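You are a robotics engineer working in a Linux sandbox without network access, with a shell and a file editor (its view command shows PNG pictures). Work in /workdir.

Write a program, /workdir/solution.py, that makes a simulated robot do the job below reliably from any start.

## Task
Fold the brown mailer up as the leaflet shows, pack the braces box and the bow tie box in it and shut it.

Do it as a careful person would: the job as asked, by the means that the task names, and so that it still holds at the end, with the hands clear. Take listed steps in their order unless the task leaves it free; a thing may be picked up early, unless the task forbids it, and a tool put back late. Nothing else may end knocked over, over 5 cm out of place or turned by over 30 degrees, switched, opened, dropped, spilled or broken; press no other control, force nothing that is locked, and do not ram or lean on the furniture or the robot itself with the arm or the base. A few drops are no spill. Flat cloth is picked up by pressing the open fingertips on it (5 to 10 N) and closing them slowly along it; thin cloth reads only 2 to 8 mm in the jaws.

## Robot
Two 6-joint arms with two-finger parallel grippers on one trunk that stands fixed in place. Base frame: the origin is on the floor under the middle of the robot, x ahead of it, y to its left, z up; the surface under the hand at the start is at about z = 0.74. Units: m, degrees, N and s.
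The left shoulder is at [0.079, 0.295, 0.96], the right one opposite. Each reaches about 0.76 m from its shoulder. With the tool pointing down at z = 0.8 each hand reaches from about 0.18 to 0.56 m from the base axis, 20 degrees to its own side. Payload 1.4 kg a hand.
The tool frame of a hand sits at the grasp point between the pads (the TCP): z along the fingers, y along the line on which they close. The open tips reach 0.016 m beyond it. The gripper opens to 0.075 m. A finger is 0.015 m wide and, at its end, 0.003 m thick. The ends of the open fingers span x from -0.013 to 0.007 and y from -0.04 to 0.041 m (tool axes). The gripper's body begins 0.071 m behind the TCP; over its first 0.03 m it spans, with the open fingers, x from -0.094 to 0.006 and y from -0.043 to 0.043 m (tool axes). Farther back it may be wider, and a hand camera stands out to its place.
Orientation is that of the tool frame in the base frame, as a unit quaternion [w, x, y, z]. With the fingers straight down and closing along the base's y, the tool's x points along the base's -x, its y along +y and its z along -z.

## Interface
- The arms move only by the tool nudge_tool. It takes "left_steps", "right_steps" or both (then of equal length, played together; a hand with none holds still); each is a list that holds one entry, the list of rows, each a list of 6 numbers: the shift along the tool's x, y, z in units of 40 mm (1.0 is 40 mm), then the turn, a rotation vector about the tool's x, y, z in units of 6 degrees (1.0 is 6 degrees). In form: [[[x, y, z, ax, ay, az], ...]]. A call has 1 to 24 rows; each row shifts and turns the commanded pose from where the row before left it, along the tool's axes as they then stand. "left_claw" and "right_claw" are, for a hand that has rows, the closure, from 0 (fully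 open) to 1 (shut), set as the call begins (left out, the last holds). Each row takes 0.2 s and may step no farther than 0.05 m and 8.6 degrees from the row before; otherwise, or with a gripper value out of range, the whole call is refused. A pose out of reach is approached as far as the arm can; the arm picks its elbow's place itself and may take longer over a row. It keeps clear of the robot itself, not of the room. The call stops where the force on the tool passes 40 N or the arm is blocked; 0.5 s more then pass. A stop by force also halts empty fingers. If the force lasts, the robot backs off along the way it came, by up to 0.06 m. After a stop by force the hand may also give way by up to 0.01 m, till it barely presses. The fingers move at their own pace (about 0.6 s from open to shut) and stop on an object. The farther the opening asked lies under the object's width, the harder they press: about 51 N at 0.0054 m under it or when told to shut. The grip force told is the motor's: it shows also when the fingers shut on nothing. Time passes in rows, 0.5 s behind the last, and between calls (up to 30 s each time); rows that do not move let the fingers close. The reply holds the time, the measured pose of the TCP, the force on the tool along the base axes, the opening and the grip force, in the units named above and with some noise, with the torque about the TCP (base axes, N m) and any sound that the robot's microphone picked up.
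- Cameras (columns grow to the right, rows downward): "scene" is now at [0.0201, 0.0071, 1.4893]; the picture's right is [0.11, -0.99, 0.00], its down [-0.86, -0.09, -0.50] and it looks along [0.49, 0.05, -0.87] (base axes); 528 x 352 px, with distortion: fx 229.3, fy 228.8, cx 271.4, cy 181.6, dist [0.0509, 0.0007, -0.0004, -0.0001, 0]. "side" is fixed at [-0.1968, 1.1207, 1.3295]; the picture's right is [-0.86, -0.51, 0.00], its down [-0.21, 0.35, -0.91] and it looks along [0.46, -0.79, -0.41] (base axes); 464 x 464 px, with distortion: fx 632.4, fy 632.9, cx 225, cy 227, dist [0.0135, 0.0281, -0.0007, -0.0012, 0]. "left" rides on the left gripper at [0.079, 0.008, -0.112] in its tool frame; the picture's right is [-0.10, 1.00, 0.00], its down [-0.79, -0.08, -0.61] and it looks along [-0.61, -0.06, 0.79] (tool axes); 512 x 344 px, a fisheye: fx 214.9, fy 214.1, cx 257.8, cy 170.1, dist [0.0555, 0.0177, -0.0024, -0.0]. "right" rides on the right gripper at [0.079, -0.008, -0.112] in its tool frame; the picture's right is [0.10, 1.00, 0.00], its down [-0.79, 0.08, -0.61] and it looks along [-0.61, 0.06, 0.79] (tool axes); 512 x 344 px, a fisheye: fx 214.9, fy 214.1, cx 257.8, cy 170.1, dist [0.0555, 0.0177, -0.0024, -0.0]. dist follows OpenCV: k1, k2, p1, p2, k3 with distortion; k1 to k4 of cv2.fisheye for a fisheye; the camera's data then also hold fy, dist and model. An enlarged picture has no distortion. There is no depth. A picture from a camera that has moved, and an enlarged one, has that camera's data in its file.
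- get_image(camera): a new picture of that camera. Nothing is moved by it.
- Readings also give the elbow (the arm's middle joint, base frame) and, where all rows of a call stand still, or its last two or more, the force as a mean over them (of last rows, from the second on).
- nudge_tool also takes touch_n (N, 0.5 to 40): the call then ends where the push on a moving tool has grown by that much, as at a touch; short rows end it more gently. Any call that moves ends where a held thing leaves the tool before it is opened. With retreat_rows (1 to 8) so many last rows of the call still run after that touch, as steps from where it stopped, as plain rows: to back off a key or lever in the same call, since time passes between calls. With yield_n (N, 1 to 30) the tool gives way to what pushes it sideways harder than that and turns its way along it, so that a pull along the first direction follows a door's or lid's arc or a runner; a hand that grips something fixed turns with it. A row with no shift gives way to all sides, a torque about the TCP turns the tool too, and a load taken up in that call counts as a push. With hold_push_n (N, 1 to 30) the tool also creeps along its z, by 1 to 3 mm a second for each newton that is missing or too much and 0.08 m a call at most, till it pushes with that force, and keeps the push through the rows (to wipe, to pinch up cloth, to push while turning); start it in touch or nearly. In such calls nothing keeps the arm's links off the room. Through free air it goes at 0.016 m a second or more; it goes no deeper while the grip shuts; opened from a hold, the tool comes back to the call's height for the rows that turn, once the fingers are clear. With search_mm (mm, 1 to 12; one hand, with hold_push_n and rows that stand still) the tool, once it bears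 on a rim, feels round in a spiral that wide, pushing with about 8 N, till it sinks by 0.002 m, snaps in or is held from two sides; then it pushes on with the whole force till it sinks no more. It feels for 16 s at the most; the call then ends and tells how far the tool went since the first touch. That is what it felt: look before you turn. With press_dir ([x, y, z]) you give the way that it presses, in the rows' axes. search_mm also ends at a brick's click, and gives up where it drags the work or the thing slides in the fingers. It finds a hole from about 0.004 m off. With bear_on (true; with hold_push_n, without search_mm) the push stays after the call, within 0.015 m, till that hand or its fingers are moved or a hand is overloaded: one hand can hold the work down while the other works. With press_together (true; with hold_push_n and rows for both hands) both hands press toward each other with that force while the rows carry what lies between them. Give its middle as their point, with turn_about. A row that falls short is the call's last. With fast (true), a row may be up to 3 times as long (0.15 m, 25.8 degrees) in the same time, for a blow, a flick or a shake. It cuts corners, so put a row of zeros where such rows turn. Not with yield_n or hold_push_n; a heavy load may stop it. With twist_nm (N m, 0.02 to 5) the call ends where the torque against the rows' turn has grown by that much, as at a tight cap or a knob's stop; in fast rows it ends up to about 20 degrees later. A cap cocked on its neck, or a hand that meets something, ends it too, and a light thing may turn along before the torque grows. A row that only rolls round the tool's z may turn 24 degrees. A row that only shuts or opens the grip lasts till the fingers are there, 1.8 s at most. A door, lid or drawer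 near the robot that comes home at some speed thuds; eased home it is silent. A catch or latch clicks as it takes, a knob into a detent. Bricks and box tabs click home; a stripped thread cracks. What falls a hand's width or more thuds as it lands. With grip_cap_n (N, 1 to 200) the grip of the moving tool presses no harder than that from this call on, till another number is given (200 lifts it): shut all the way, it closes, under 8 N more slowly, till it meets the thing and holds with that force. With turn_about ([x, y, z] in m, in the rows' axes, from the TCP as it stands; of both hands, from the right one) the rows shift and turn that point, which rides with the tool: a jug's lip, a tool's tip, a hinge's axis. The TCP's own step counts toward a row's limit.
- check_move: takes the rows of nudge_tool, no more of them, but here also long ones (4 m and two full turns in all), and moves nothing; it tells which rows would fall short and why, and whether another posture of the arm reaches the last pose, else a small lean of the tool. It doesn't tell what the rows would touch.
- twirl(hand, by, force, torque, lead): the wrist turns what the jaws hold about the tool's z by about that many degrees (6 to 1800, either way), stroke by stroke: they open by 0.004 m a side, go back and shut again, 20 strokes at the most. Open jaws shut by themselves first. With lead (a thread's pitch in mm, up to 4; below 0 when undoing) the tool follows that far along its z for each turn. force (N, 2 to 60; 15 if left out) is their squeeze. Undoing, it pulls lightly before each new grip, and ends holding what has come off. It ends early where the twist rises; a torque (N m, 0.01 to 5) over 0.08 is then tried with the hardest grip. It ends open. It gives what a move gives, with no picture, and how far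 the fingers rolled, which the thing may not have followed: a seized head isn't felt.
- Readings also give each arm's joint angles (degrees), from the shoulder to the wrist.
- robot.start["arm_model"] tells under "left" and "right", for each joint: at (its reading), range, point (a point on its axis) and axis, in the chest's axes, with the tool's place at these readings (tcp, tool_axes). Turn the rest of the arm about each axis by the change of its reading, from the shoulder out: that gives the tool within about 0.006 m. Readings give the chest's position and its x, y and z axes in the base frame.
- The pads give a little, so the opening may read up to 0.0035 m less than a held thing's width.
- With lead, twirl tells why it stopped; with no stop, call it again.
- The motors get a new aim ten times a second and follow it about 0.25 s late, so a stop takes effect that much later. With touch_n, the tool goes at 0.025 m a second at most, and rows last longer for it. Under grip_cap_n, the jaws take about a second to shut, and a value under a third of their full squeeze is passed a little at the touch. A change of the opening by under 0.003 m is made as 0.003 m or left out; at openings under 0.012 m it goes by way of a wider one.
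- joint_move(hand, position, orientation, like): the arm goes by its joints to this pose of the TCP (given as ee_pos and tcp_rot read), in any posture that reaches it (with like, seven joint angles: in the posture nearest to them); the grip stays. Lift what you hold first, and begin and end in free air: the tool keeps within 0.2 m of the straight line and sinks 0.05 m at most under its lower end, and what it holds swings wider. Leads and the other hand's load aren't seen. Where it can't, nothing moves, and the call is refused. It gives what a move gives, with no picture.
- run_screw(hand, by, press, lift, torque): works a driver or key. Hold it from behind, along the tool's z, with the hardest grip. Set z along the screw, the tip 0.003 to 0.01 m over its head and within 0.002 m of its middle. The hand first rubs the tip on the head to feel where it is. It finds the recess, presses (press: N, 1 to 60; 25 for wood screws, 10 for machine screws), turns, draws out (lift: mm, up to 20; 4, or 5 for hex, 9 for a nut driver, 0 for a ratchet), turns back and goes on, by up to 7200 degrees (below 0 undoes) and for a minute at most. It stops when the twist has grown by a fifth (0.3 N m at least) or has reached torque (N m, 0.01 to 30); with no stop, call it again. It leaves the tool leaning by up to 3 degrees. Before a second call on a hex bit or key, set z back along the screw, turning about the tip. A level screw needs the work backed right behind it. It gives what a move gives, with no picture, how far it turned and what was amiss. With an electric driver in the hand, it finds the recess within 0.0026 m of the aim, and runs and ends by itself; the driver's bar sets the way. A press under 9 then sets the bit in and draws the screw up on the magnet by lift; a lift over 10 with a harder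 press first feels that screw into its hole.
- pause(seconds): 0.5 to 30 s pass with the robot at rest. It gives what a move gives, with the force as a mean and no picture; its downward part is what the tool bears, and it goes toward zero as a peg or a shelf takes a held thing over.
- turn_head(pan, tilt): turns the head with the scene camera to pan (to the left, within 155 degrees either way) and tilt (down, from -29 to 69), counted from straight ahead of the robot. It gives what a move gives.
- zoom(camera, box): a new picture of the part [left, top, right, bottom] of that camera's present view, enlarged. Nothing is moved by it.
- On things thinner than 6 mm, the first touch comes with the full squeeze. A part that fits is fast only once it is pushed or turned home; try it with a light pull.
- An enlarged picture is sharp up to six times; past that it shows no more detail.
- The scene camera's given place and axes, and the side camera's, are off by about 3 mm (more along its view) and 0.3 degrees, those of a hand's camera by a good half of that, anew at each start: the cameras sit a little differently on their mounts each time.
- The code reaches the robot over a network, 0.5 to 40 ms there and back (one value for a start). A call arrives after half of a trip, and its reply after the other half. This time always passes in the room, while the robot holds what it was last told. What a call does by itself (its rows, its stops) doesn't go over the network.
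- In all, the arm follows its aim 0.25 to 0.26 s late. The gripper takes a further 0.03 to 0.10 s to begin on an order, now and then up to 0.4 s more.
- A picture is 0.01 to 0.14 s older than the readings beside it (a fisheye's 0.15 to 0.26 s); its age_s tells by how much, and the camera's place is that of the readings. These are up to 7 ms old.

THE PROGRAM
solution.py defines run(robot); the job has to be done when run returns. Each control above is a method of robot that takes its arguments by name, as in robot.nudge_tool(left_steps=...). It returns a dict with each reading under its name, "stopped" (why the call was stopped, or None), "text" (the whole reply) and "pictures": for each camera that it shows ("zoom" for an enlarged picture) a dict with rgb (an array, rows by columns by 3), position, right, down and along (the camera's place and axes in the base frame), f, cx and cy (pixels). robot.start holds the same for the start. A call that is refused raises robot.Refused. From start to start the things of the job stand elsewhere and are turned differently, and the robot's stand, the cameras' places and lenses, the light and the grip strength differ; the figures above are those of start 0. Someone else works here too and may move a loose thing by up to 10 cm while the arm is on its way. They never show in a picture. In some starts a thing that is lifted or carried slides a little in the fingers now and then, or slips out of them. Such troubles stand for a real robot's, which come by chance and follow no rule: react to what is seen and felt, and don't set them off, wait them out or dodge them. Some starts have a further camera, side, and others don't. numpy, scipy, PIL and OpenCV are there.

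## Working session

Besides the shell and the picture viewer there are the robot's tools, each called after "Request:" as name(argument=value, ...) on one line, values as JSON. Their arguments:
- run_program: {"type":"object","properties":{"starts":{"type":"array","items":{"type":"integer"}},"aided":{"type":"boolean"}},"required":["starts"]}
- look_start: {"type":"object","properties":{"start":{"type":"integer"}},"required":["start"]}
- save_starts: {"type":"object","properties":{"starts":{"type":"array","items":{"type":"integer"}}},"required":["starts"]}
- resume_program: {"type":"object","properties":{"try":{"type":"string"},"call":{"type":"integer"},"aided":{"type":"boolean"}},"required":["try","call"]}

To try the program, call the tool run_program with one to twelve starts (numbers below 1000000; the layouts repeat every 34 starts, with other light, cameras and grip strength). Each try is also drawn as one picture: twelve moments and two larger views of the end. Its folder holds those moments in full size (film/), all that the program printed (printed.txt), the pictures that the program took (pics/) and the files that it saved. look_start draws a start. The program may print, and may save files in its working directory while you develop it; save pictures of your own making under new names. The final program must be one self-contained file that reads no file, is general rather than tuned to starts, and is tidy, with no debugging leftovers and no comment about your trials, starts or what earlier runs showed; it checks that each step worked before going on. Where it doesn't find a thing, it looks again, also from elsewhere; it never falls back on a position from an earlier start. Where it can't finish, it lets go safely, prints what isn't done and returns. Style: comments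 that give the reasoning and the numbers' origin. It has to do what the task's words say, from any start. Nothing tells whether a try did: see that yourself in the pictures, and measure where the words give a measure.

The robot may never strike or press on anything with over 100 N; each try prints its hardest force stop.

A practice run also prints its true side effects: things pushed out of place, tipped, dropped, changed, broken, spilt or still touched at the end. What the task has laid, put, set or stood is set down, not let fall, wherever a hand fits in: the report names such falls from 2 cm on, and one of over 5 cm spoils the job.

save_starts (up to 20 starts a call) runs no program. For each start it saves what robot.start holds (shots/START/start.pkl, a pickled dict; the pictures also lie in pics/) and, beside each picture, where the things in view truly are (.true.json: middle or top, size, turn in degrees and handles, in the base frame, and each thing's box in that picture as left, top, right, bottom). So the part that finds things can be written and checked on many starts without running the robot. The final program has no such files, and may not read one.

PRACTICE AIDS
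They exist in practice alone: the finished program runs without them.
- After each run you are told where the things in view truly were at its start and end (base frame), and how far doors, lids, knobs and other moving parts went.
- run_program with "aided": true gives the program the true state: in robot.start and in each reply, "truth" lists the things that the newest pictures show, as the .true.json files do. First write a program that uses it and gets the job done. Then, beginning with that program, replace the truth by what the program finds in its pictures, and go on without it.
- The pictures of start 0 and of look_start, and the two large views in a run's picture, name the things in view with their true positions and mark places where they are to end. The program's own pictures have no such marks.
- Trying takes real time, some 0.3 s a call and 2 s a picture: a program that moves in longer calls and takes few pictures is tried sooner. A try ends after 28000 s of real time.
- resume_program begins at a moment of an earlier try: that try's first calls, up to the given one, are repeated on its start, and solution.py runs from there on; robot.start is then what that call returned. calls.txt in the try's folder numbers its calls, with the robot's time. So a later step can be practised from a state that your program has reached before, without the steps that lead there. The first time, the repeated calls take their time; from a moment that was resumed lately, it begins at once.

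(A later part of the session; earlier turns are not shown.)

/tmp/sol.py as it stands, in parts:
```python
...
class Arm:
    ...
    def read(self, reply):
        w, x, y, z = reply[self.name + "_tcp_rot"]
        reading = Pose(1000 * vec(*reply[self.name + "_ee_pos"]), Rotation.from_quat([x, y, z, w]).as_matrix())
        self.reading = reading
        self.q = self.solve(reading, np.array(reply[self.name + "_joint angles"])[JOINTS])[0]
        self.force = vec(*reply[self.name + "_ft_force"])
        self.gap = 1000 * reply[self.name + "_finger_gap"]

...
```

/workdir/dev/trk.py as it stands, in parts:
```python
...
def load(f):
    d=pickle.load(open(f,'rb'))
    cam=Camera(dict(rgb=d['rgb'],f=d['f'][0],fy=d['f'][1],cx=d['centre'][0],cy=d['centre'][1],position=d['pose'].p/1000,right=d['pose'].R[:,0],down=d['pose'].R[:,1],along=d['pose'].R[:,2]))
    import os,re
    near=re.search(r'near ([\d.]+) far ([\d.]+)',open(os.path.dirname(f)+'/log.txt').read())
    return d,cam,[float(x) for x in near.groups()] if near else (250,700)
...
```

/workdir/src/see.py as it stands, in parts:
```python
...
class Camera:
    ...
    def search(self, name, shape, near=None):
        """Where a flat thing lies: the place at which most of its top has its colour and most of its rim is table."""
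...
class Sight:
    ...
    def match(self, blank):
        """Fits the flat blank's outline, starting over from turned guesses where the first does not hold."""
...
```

```bash
cd /workdir; cat src/see.py; cat dev/build.py; W=110 dev/S 101 'force|F=[0-9]+/' | cut -c1-140 | grep -vE 'track' 
```

```text
from arm import *
from mailer import *
# ---
def ramp(value, zero, one):
    return np.clip((value - zero) / (one - zero), 0, 1)


def blur(image, width):
    return cv2.GaussianBlur(image, (0, 0), width)


class Camera:
    def __init__(self, picture):
        self.rgb, self.model, self.dist = picture["rgb"], picture.get("model"), picture.get("dist")
        self.f = vec(picture["f"], picture.get("fy", picture["f"]))
        self.centre = vec(picture["cx"], picture["cy"])
        self.pose = Pose(1000 * np.asarray(picture["position"]),
                         square_up(np.c_[picture["right"], picture["down"], picture["along"]]))
        smooth = blur(self.rgb.astype(np.float32), 0.7) + 2
        red, self.green, blue = smooth.transpose(2, 0, 1)
        self.green_red, self.blue_red, blue_green = self.green / red, blue / red, blue / self.green
        # Ratios of channels do not change with the light. Green to red is about 0.5 on the table, 0.8 on the
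        # card and 1.0 on white; blue to green is 0.7 on the card, 0.9 on white and 1.4 on the blue box.
        reddish = ramp(self.green_red, 0.68, 0.58)
        # Upright card is tinged red by the table, but stays yellower than it: by 0.3 in this measure.
        yellow = np.log(self.green_red) / 4 - np.log(blue_green)
        card = ramp(yellow - np.average(yellow, weights=reddish + 1e-6), 0.11, 0.21)
        self.table = reddish * (1 - card)
        bright = ramp(self.green / np.average(self.green, weights=self.table + 1e-6), 1.1, 1.5)
        self.looks_like = {"mailer": card, "braces box": (1 - reddish) * (1 - card) * ramp(blue_green, 0.78, 0.85) * bright,
                           "bow tie box": (1 - reddish) * ramp(blue_green, 1.02, 1.15)}

    def project(self, points, pose=None):
        x, y, z = ((pose or self.pose).inv() * np.atleast_2d(points)).T
        d = self.dist
        if self.model == "fisheye":
            r = np.hypot(x, y) + 1e-9
            t = np.arctan2(r, z)
            k = t * np.polyval([d[3], d[2], d[1], d[0], 1], t * t) / r
            u, v = x * k, y * k
        else:
            u, v = x / np.maximum(z, 1), y / np.maximum(z, 1)
            if d is not None:
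                r2 = u * u + v * v
                k = np.polyval([d[4], d[1], d[0], 1], r2)
                u, v = (u * k + 2 * d[2] * u * v + d[3] * (r2 + 2 * u * u),
                        v * k + d[2] * (r2 + 2 * v * v) + 2 * d[3] * u * v)
        return self.centre + self.f * np.c_[u, v]

    def inside(self, uv, border=4):
        return (uv > border).all(-1) & (uv < vec(*self.rgb.shape[1::-1]) - 1 - border).all(-1)

    def sample(self, image, uv):
        return map_coordinates(image, [uv[..., 1], uv[..., 0]], order=1, mode="nearest")

    def cover(self, shape, pose):
        """The share of each pixel that a shape, a list of convex solids, covers at this pose."""
        mask = np.zeros(self.green.shape, np.uint8)
        uv = np.clip(self.project(pose * np.vstack(shape)), -2000, 2000)
        for part in np.split((16 * uv).astype(np.int32), np.cumsum([len(s) for s in shape[:-1]], dtype=int)):
            cv2.fillConvexPoly(mask, cv2.convexHull(part), 255, cv2.LINE_AA, 4)
        return mask.astype(np.float32) / 255

    def plan(self, image, height):
        """The picture laid out on a level plane, on the grid of PLAN."""
        uv = self.project(np.c_[PLAN.reshape(-1, 2), np.full(PLAN[..., 0].size, height)]).reshape(PLAN.shape)
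        return self.sample(image, uv) * self.inside(uv, 1)

    def search(self, name, shape, near=None):
        """Where a flat thing lies: the place at which most of its top has its colour and most of its rim is table."""
        allowed = near is None or np.linalg.norm(PLAN - near[:2], axis=-1) < 40
        height, best = TABLE + shape[0][:, 2].max(), (0, None)
        own, table = self.plan(self.looks_like[name], height), self.plan(self.table, height)
        half = int(max(np.hypot(*s[:, :2].T).max() for s in shape) / GRID) + 7
        own, table = (np.pad(layer, half).astype(np.float32) for layer in (own, table))
        for yaw in range(0, 360 if len(shape) > 1 else 180, 6):
            top = np.zeros((2 * half + 1, 2 * half + 1), np.float32)
            for part in shape:
                cells = np.round((part @ rot(yaw * UP).T)[:, 1::-1] / GRID + half).astype(np.int32)
                cv2.fillConvexPoly(top, cv2.convexHull(cells), 1)
            rim = cv2.dilate(top, np.ones((11, 11))) - cv2.dilate(top, np.ones((3, 3)))
            score = (cv2.matchTemplate(own - table / 4, top / top.sum(), cv2.TM_CCORR).clip(0)
                     * cv2.matchTemplate(table, rim / rim.sum(), cv2.TM_CCORR) * allowed)
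            if score.max() > best[0]:
                best = score.max(), on_table(*PLAN[np.unravel_index(score.argmax(), score.shape)], yaw)
        return best

    def fit(self, name, shape, guess):
        """The place near the guess at which a shape covers most of the thing's colour and least table."""
        gain, x = self.looks_like[name] - self.table, vec(*guess.p[:2], guess.yaw)
        for size in (1, 0.3):
            x = descend(lambda x: -np.vdot(gain, self.cover(shape, on_table(*x))), x, size * vec(6, 6, 4))
        return on_table(*x)


def descend(cost, x, steps):
    simplex = np.vstack([np.zeros(len(x)), np.eye(len(x))])
    return x + steps * minimize(lambda y: cost(x + steps * y), simplex[0], method="Nelder-Mead",
                                options=dict(initial_simplex=simplex, xatol=0.04, fatol=5)).x


class MailerFit:
    """Rates how well a folded mailer explains an enlarged, and so undistorted, picture from the head.

    The outline should enclose the card's colour, each panel should be evenly lit, and the cut edges, which show
    the dashes of the corrugation, should be busy.
    """

    def __init__(self, cam, near, far):
        rows, columns = cam.green.shape
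        self.cam = cam
        self.u = np.float32((np.arange(columns) - cam.centre[0]) / cam.f[0])
        self.v = np.float32((np.arange(rows) - cam.centre[1]) / cam.f[1])[:, None]
        ray = cam.pose.R @ np.stack(np.broadcast_arrays(self.u, self.v, 1), 1)
        x = cam.pose.p[0] + ray[:, 0] * (TABLE - cam.pose.p[2]) / ray[:, 2]
        clear = (x > near) & (x < far)
        # Paper and the room's floor are bluer than card by 0.2 or more in this measure. What else is brown beyond
        # the table's edge or on the leaflet counts half.
        card, blue = cam.looks_like["mailer"], np.log(cam.blue_red / cam.green_red)
        own = np.percentile(blue[card * (1 + clear) >= np.percentile(card * (1 + clear), 95)], 30)
        self.gain = card * ramp(blue - own, 0.2, 0.12) * (1 + clear) - 1.5
        light = np.log(cam.rgb.astype(np.float32).sum(2) + 24)
        self.shade = blur(light, 0.6)
        self.busy = ramp(blur(abs(self.shade - blur(light, 2)), 1), 0.03, 0.1)

    def faces(self, folds, pose):
        """What each pixel shows: 0 for no card, 1 for a cut edge, and from 2 on the panels."""
        cam, poses = self.cam, panel_poses(folds)
        nearness, faces = np.zeros(cam.green.shape, np.float32), np.zeros(cam.green.shape, np.uint8)
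        for number, (name, corners) in enumerate(CORNERS.items(), 2):
            frame = cam.pose.inv() * pose * poses[name]
            points, normal = frame * corners, frame.R[:, 2]
            uv = cam.centre + cam.f * points[:, :2] / points[:, 2:]
            (left, top), (right, bottom) = np.clip([uv.min(0), uv.max(0) + 2], 0, faces.shape[::-1]).astype(int)
            if left == right or top == bottom:
                continue
            window, uv = np.s_[top:bottom, left:right], np.int32(16 * (uv - (left, top)))
            face = np.s_[len(uv) // 2:] if normal @ points[0] < 0 else np.s_[:len(uv) // 2]
            mask = np.zeros_like(faces[window])
            cv2.fillConvexPoly(mask, cv2.convexHull(uv), 1, shift=4)
            cv2.fillConvexPoly(mask, uv[face], number, shift=4)
            # Over a plane, the inverse of the depth is linear in the picture's coordinates.
            a, b, c = np.float32(normal / (normal @ points[face][0]))
            w = np.clip(a * self.u[left:right] + (b * self.v[top:bottom] + c), *np.float32(np.sort(1 / points[:, 2])[[0, -1]]))
            nearest = (w > nearness[window]) & (mask > 0)
            np.copyto(nearness[window], w, where=nearest)
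            np.copyto(faces[window], mask, where=nearest)
        return faces

    def cost(self, folds, pose):
        faces = self.faces(folds, pose).ravel()
        seen = np.flatnonzero(faces)
        face, shade = faces[seen].astype(int), self.shade.ravel()[seen]
        off = (shade - (np.bincount(face, shade) / np.bincount(face).clip(1))[face]) / 0.2
        return -np.sum(self.gain.ravel()[seen] + np.where(face == 1, self.busy.ravel()[seen], 1 / (1 + off * off)))

    def shifted(self, folds, pose):
        """The pose slid to where its outline fits best, up to 100 px away."""
        cover = np.float32(self.faces(folds, pose) > 0)
        score = cv2.matchTemplate(np.pad(np.float32(self.gain + 0.5), 100), cover, cv2.TM_CCORR)
        row, column = np.unravel_index(score.argmax(), score.shape)
        per_mm = self.cam.project(pose.p + np.eye(3)[:2]) - self.cam.project(pose.p)
        return pose.shifted((*np.linalg.solve(per_mm.T, (column - 100, row - 100)), 0))

    def measure(self, folds, pose, ranges):
        """The mailer's pose and crease angles; those in ranges are sought between the two angles given there."""
        creases = list(ranges)
        start = vec(*pose.p[:2], pose.yaw, *[folds.get(c, 0) for c in creases])

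        def angles(x):
            return {crease: np.clip(a, *ranges[crease]) for crease, a in zip(creases, x[3:])}

        def cost(x):
            # A slight pull toward what is expected settles whatever the picture leaves open.
            return self.cost({**folds, **angles(x)}, on_table(*x[:3])) + 2 * abs(x - start).sum()

        poses = [pose] + [self.shifted(folds, pose * Pose(R=rot(turn * UP))) for turn in (0, -12, 12, -24, 24)]
        x = min((np.r_[p.p[:2], p.yaw, start[3:]] for p in poses), key=cost)
        x[:3] = descend(lambda place: cost(np.r_[place, x[3:]]), x[:3], vec(6, 6, 2))
        for size in (1, 0.5):
            for i, crease in enumerate(creases, 3):
                x = min([x] + [np.r_[x[:i], a, x[i + 1:]] for a in range(*ranges[crease], 5)], key=cost)
            x = descend(cost, x, size * vec(3, 3, 1, *[5] * len(creases)))
        return on_table(*x[:3]), angles(x)


GRID = 4
PLAN = np.stack(np.meshgrid(np.arange(100., 900, GRID), np.arange(-800., 800, GRID), indexing="ij"), -1)

# The straight cuts of the blank's right half, front to back, and its floor slots.
CUTS = [[(11, -116.8), (89.8, -116.8)], [(89.8, -114.8), (116, -113), (141, -98.5), (141, -62.5)],
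        [(141, -57.7), (154.3, -57.7)], [(154.3, -54), (218, -50.5), (218, -42)], [(218, -16), (218, 16)],
        [(218, 42), (218, 50.5), (154.3, 54)], [(154.3, 57.7), (141, 57.7)],
        [(141, 62.5), (141, 98.5), (116, 113), (91, 114.8)],
        [(95, 122), (110, 132), (122, 146), (133, 165), (133, 201), (82, 219), (82, 227)],
        [(77, 228), (77, 258)], [(55, 280), (0, 280)],
        [(84, 17.7), (84, 41.2)], [(88, 41.2), (88, 17.7)], [(84, -41.2), (84, -17.7)], [(88, -17.7), (88, -41.2)]]


def outline_samples(spacing=4):
    """Points on the flat blank's upper rim and the rim's direction there (card on the left)."""
    points, directions = [], []
    for cut in CUTS:
        for a, b in zip(np.array(cut[:-1], float), np.array(cut[1:], float)):
            length, d = np.linalg.norm(b - a), unit(b - a)
            for t in np.linspace(2, length - 2, max(2, int(length / spacing))):
                x, y = a + t * d
                points += [(x, y, CARD), (-x, y, CARD)]
                directions += [(d[0], d[1], 0), (d[0], -d[1], 0)]
    return np.array(points), np.array(directions)


def find_rim(cam, uv, normal, reach):
    """Along each normal, the step from brown card to red table: its offset in px, and whether there is one."""
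    t = np.arange(-reach - 3, reach + 3.01, 0.5)
    line = uv[:, None] + normal[:, None] * t[:, None]
    g, gr, br = (cam.sample(image, line) for image in (cam.green, cam.green_red, cam.blue_red))
    card = (gr > 0.68) & (gr < 0.97) & (br > 0.35) & (br < 0.8)
    drop = np.zeros_like(g)
    drop[:, 6:-6] = (g[:, 4:-8] - g[:, 8:-4]) / (g[:, 4:-8] + 10) * (
        card[:, :-12] & card[:, 2:-10] & ((gr[:, 12:] < 0.66) | (gr[:, 10:-2] < 0.66) | (g[:, 10:-2] < 0.55 * g[:, 2:-10])))
    red_beyond = np.cumsum((gr < 0.62)[:, ::-1], 1)[:, ::-1] > 0
    score = drop * red_beyond * np.exp(-0.25 * (t / reach) ** 2)
    i, k = np.arange(len(uv)), np.clip(score.argmax(1), 3, len(t) - 4)
    near = np.arange(-2, 3)
    w = np.maximum([g[i, k + j - 1] - g[i, k + j + 1] for j in near], 0) ** 2
    return t[k] + 0.5 * near @ w / (w.sum(0) + 1e-9), (score.max(1) > 0.1) & cam.inside(uv)


def nudged(pose, x):
    return Pose(pose.p + x[:3], rot(x[3:]) @ pose.R)


def locate_camera(cam, guess, reaches=(24, 16, 10, 6, 4, 3, 3), samples=outline_samples()):
    """The camera's pose in the flat blank's frame, its information matrix and the counts of fitting and found rim points."""
    points, directions = samples
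    x, prior = np.zeros(6), np.diag(1 / vec(10, 10, 10, 3.5, 3.5, 3.5) ** 2)
    for reach in reaches:
        pose = nudged(guess, x)
        uv = cam.project(points, pose)
        along = cam.project(points + directions, pose) - uv
        normal = np.c_[-along[:, 1], along[:, 0]] / np.linalg.norm(along, axis=1)[:, None]
        offset, found = find_rim(cam, uv, normal, reach)
        found &= (pose.inv() * points)[:, 2] > 20
        if found.sum() < 20:
            return guess, np.eye(6), 0, 0
        seen = (uv + normal * offset[:, None])[found]

        def misfit(x):
            return ((cam.project(points[found], nudged(guess, x)) - seen) * normal[found]).sum(1)

        for scale in (0.3, 0.3, 0.15, 0.15):
            r = misfit(x)
            J = np.array([(misfit(x + 0.01 * e) - r) / 0.01 for e in np.eye(6)]).T
            w = 1 / (1 + (r / (scale * reach)) ** 2)
            information = J.T @ (J * w[:, None])
            x = x - np.linalg.solve(information + 0.15 * reach * prior, J.T @ (w * r) + 0.15 * reach * prior @ x)
    return nudged(guess, x), information, int((np.abs(misfit(x)) < 1).sum()), int(found.sum())


class Sight:
    """A hand camera's picture with the posture it was taken in."""

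    def __init__(self, arm, picture):
        self.arm, self.cam, self.q, self.torque = arm, Camera(picture), arm.q, arm.weight_torque(arm.q)
        self.on_tool = arm.chain(arm.q)[0].inv() * self.cam.pose
        self.cam.pose = self.camera_pose(arm.error)

    def camera_pose(self, error):
        mount = Pose(self.on_tool.p + error[6:9], rot(error[9:12]) @ self.on_tool.R)
        return self.arm.true_pose(self.q, error, self.torque) * mount

    def match(self, blank):
        """Fits the flat blank's outline, starting over from turned guesses where the first does not hold."""
        guess, best = blank.inv() * self.camera_pose(self.arm.error), (None, None, 0, 0)
        for x in np.vstack([np.zeros(3), 3 * np.eye(3), -3 * np.eye(3)]):
            best = max(best, locate_camera(self.cam, nudged(guess, np.r_[0, 0, 0, x])), key=lambda fit: fit[2])
            if best[2] > max(100, 0.85 * best[3]):
                self.on_blank = best[0]
                noise = 0.25 * np.linalg.inv(best[1]) + np.diag(vec(.4, .4, .4, .08, .08, .08) ** 2)
                self.weight = np.linalg.cholesky(np.linalg.inv(noise)).T
                return True
        return False

    def misfit(self, error, blank):
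        expected = blank.inv() * self.camera_pose(error)
        return self.weight @ np.r_[self.on_blank.p - expected.p, rotvec(self.on_blank.R @ expected.R.T)]


def calibrate(arms, series):
    """Fits both arms' errors to series of pictures, each given as (sights, the blank's rough place then).

    Returns the blank's place in the last series and the mean squared misfit, which is about 1 for a good fit.
    """
    n, start = len(ERROR_MEAN), np.array([(*blank.p[:2], blank.yaw) for _, blank in series])

    def unpack(x):
        return ({h: ERROR_MEAN + ERROR_SPREAD * x[i * n:i * n + n] for i, h in enumerate(HANDS)},
                [on_table(*place) for place in start + 10 * x[2 * n:].reshape(-1, 3)])

    def misfit(x):
        errors, places = unpack(x)
        return np.concatenate([s.misfit(errors[s.arm.name], place) for (sights, _), place in zip(series, places) for s in sights] + [x])

    x = np.concatenate([(arms[h].error - ERROR_MEAN) / ERROR_SPREAD for h in HANDS] + [np.zeros(start.size)])
    for _ in range(6):
        fit = least_squares(misfit, x, method="lm", xtol=1e-3, ftol=1e-3)
        errors, places = unpack(fit.x)
        # Six numbers of unit spread hardly ever add up to more than 7: such a picture was misread and is left out.
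        rated = [(np.linalg.norm(s.misfit(errors[s.arm.name], place)), s, sights)
                 for (sights, _), place in zip(series, places) for s in sights]
        worst, sight, sights = max(rated, key=lambda r: r[0])
        if worst < 7:
            break
        sights.remove(sight)
    for h in HANDS:
        arms[h].error = errors[h]
    return places[-1], np.mean(fit.fun ** 2)
import re,sys
out=[]
for m in 'geom mailer arm see job fold pack'.split():
    s=open(f'/workdir/src/{m}.py').read()
    if '# ---\n' in s: s=s.split('# ---\n',1)[1]
    out.append('\n'.join(l for l in s.split('\n') if not l.endswith('# DEV')).strip('\n'))
s='\n\n\n'.join(out)+'\n'
compile(s,'solution.py','exec')
open(sys.argv[1] if len(sys.argv)>1 else '/workdir/solution.py','w').write(s); print(len(s.split('\n')),'lines; longest',max(map(len,s.split('\n'))))
for w in ('log(','T(','snap','DUMP'):
    if re.search(r'\b'+re.escape(w),s.replace('np.log(','')): print('LEFT OVER',w)
[34] close call 679 t 1019  
[35] close call 616 t 960  
[36] close call 616 t 947  
   >> 394 stopped in row 1 (left hand): the force on the tool passed its limit a []
[37] close call 614 t 944  
[38] close call 627 t 965  
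[39] close call 612 t 938  
   >> 207 stopped in row 1 (left hand): the force on the tool passed its limit a []
[40] close call 666 t 1022  
   >> 166 stopped in row 2 (left hand): the force on the tool passed its limit a []
[43] close call 685 t 1053  
   >> 104 stopped in row 3 (left hand): the force on the tool passed its limit a []
[44] close call 652 t 987  
   >> 413 stopped in row 1 (left hand): the force on the tool passed its limit a []
[53] close call 672 t 1019  
   >> 94 stopped in row 9 (left hand): the force on the tool passed its limit a []
   >> 422 stopped in row 1 (left hand): the force on the tool passed its limit a []
```

```bash
cd /workdir; for s in 36 39 40 43 53; do echo "[$s]"; grep -B2 -A1 'force on the tool' runs/101_start$s/log.txt | cut -c1-130; done; for s in 34 35 36 37 38 39 40 43 44 53; do grep -B1 -E '^== (front|ear_right_back) ' runs/101_start$s/log.txt | grep track | sed 's/.*\]//' | tr '\n' ' '; echo; done
```

```text
[36]
  locate bow tie box 0.7 [484. 368. 740.]
  hold [33.7 19.6 -4.6] [-3.9  2.3 25.4]
   >> 394 stopped in row 1 (left hand): the force on the tool passed its limit a []
  pinched 2.2 [376,8,0 y-90 t0] ro=6 rt=30 ri=0 lo=0 lt=0 li=-0
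[39]
  locate bow tie box 0.73 [332. 368. 740.]
  hold [ -3.2 -79.4  -2.6] [-0.3  0.4 27.3]
   >> 207 stopped in row 1 (left hand): the force on the tool passed its limit a []
  pinched 2.0 [368,-2,1 y-91 t0] ro=5 rt=30 ri=-0 lo=0 lt=-0 li=0
[40]
   ~~ 165 nudge_tool [2. 8. 0.] 1.0 bend:129/achieve:119/cock_side:75/pinch_side:59/scoop_side:54
   ~~ 166 nudge_tool [ 2. 11.  0.] 0.0 bend:129/achieve:119/cock_side:75/pinch_side:63
   >> 166 stopped in row 2 (left hand): the force on the tool passed its limit a []
  pinched 0.0 [381,21,0 y-92 t0] ro=0 rt=0 ri=0 lo=0 lt=0 li=-0
[43]
   ~~ 103 nudge_tool [ 32. -39.   0.] -22.0 insist:102/place_blank:246/slide:202
   ~~ 104 nudge_tool [ 1. -5.  0.] -4.0 insist:102/place_blank:246/slide:202
   >> 104 stopped in row 3 (left hand): the force on the tool passed its limit a []
  locate mailer 0.77 [388. -60. 740.]
[53]
== park2 call 90 t 79
   ~~ 94 nudge_tool [  4. -10.   1.] -3.0 insist:102/place_blank:246/slide:202
   >> 94 stopped in row 9 (left hand): the force on the tool passed its limit a []
  locate mailer 0.6 [364.  84. 740.]
--
  locate bow tie box 0.66 [488. 368. 740.]
  hold [31.9 24.1 -2.1] [-3.1  2.4 24.3]
   >> 422 stopped in row 1 (left hand): the force on the tool passed its limit a []
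  pinched 2.0 [373,10,0 y-90 t0] ro=6 rt=29 ri=-0 lo=1 lt=-0 li=0
  F=82/86 lfe=-0/-2 rfe=-9/-10   rbe=83/81 B=96/92 
  F=82/84 lfe=-0/-1 rfe=-1/-1   rbe=83/81 B=93/92 
  F=84/87 lfe=-6/-7 rfe=-12/-12   rbe=85/84 B=96/92 
  F=82/87 lfe=-5/-7 rfe=-12/-12   rbe=82/81 B=95/92 
  F=85/87 lfe=-6/-7 rfe=-11/-13   rbe=84/82 B=93/92 
  F=85/87 lfe=-7/-8 rfe=-11/-13   rbe=86/84 B=96/92 
  F=85/87 lfe=-7/-7 rfe=-13/-13   rbe=81/82 B=95/92 
  F=84/87 lfe=-6/-8 rfe=-12/-13   rbe=83/83 B=93/92 
  F=81/84 lfe=-0/1 rfe=-2/-1   rbe=81/80 B=95/92 
  F=85/87 lfe=-7/-8 rfe=-11/-13   rbe=85/82 B=95/92 
```

```bash
cd /workdir; grep -hE '~~ [0-9]+ (joint_move|pause|get_image|zoom)' runs/09[0-9]_*/log.txt runs/101_*/log.txt runs/08[0-9]_*/log.txt | awk '{print}' | cut -c1-150 | sort | uniq | head -30; echo; grep -H 'near by' runs/09[0-9]_*/log.txt runs/101_*/log.txt runs/08[0-9]_*/log.txt | python3 -c "
import sys,re
for l in sys.stdin:
    m=re.search(r'near by (.*) box ([\d.]+) \[(.*)\] (-?\d+)',l)
    v=[float(x) for x in m[3].split()]
    if float(m[2])<0.4 or max(map(abs,v))>10: print(l.strip()[:120])
"; cat runs/101_start40/printed.txt | head
```

```text
   ~~ 288 joint_move [  0. -28.   0.] 0.0 fold_ears:202/hold:14/approach:153
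   ~~ 426 pause [-4.  0.  1.] 1.0 achieve:90/fold_side:270/lock_side:254/wait:22
   ~~ 532 joint_move [ -89. -292.  170.] -2.0 achieve:119/fold_side:277/lock_side:272/let_go_wall:291/withdraw:177/rest:26
   ~~ 534 get_image [-3. -7.  0.] -1.0 achieve:116/keep_clear:369/find_goods:100/locate:88/glances:73/scene:37
   ~~ 596 joint_move [-129.  393.   63.] 60.0 achieve:106/close_lid:57/release:19/withdraw:177/rest:26
   ~~ 603 joint_move [-116.  404.   56.] 73.0 achieve:106/close_lid:57/release:19/withdraw:177/rest:26
   ~~ 625 joint_move [-18.  87. -98.] 25.0 achieve:109/clear_hands:96/rest:26

runs/089_start18/log.txt:  near by braces box 0.76 [235.9 565.9   0. ] 67
runs/089_start18/log.txt:  near by braces box 0.76 [238.6 565.3   0. ] 67
runs/089_start18/log.txt:  near by braces box 0.75 [237.6 562.4   0. ] 66
runs/089_start18/log.txt:  near by braces box 0.75 [238.6 562.7   0. ] 67
runs/089_start18/log.txt:  near by braces box 0.74 [233.3 563.9   0. ] 67
```

```bash
cd /workdir; python3 - <<'E'
import glob,re
import numpy as np
for f in sorted(glob.glob('runs/0[89]*/log.txt')+glob.glob('runs/10*/log.txt')):
    last={}; picked=set()
    for l in open(f):
        m=re.match(r'  near by (.* box)',l)
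        if m: picked.add(m[1])
        if 'cal ' in l: pass
        m=re.match(r'  locate (.* box) ([\d.]+) \[(.*)\]',l)
        if m and float(m[2])>0.25:
            p=np.array([float(x) for x in m[3].split()])
            if m[1] in last and m[1] not in picked and np.linalg.norm(p-last[m[1]])>28: print(f,m[1],last[m[1]],p)
            last[m[1]]=p; picked.discard(m[1])
E
grep -il 'someone\|moved' runs/*/calls.txt | head; sed -n 1,5p runs/101_start40/calls.txt | cut -c1-200
```

```text
runs/089_start10/log.txt bow tie box [648. 308. 740.] [732. 368. 740.]
runs/094_start10/log.txt bow tie box [664. 312. 740.] [560. 348. 740.]
runs/094_start10/log.txt braces box [ 488. -392.  740.] [812. 312. 740.]
runs/094_start18/log.txt bow tie box [584. 228. 740.] [504. 304. 740.]
runs/101_start35/log.txt braces box [ 572. -440.  740.] [ 488. -376.  740.]
runs/101_start44/log.txt bow tie box [664. 312. 740.] [556. 348. 740.]
1 1.5 s joint_move
2 2.6 s joint_move
3 3.7 s turn_head
4 3.7 s get_image
5 3.7 s get_image
```

```bash
cd /workdir; python3 - <<'E'
import glob,re,json,pickle
import numpy as np
n=0
for f in sorted(glob.glob('runs/0[789]*/log.txt')+glob.glob('runs/10*/log.txt')):
    s=int(re.search(r'start(\d+)',f)[1]); t=open(f).read()
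    if '== survey' not in t: continue
    n+=1
    tr={}
    for j in glob.glob(f'shots/{s%34}/pics/*.true.json')+glob.glob(f'shots/{s%34}/*.true.json'):
        d=json.load(open(j)); 
        for x in (d if isinstance(d,list) else d.get('things',d.get('truth',[]))): tr[x['name']]=x
    head=t.split('== survey')[0]
    for name,key in (('mailer','brown mailer'),('braces box',)*2,('bow tie box',)*2):
        m=[x for x in re.findall(rf'locate {name} ([\d.]+) \[(.*)\]',head) if float(x[0])>0.25]
        if m and key in tr:
            p=np.array([float(x) for x in m[0][1].split()])[:2]; q=1000*np.array(tr[key]['centre'][:2])
            if np.linalg.norm(p-q)>16: print(f,name,p,q.round())
print(n)
E
```

```text
runs/101_start43/log.txt mailer [368.  36.] [349.  31.]
58
```

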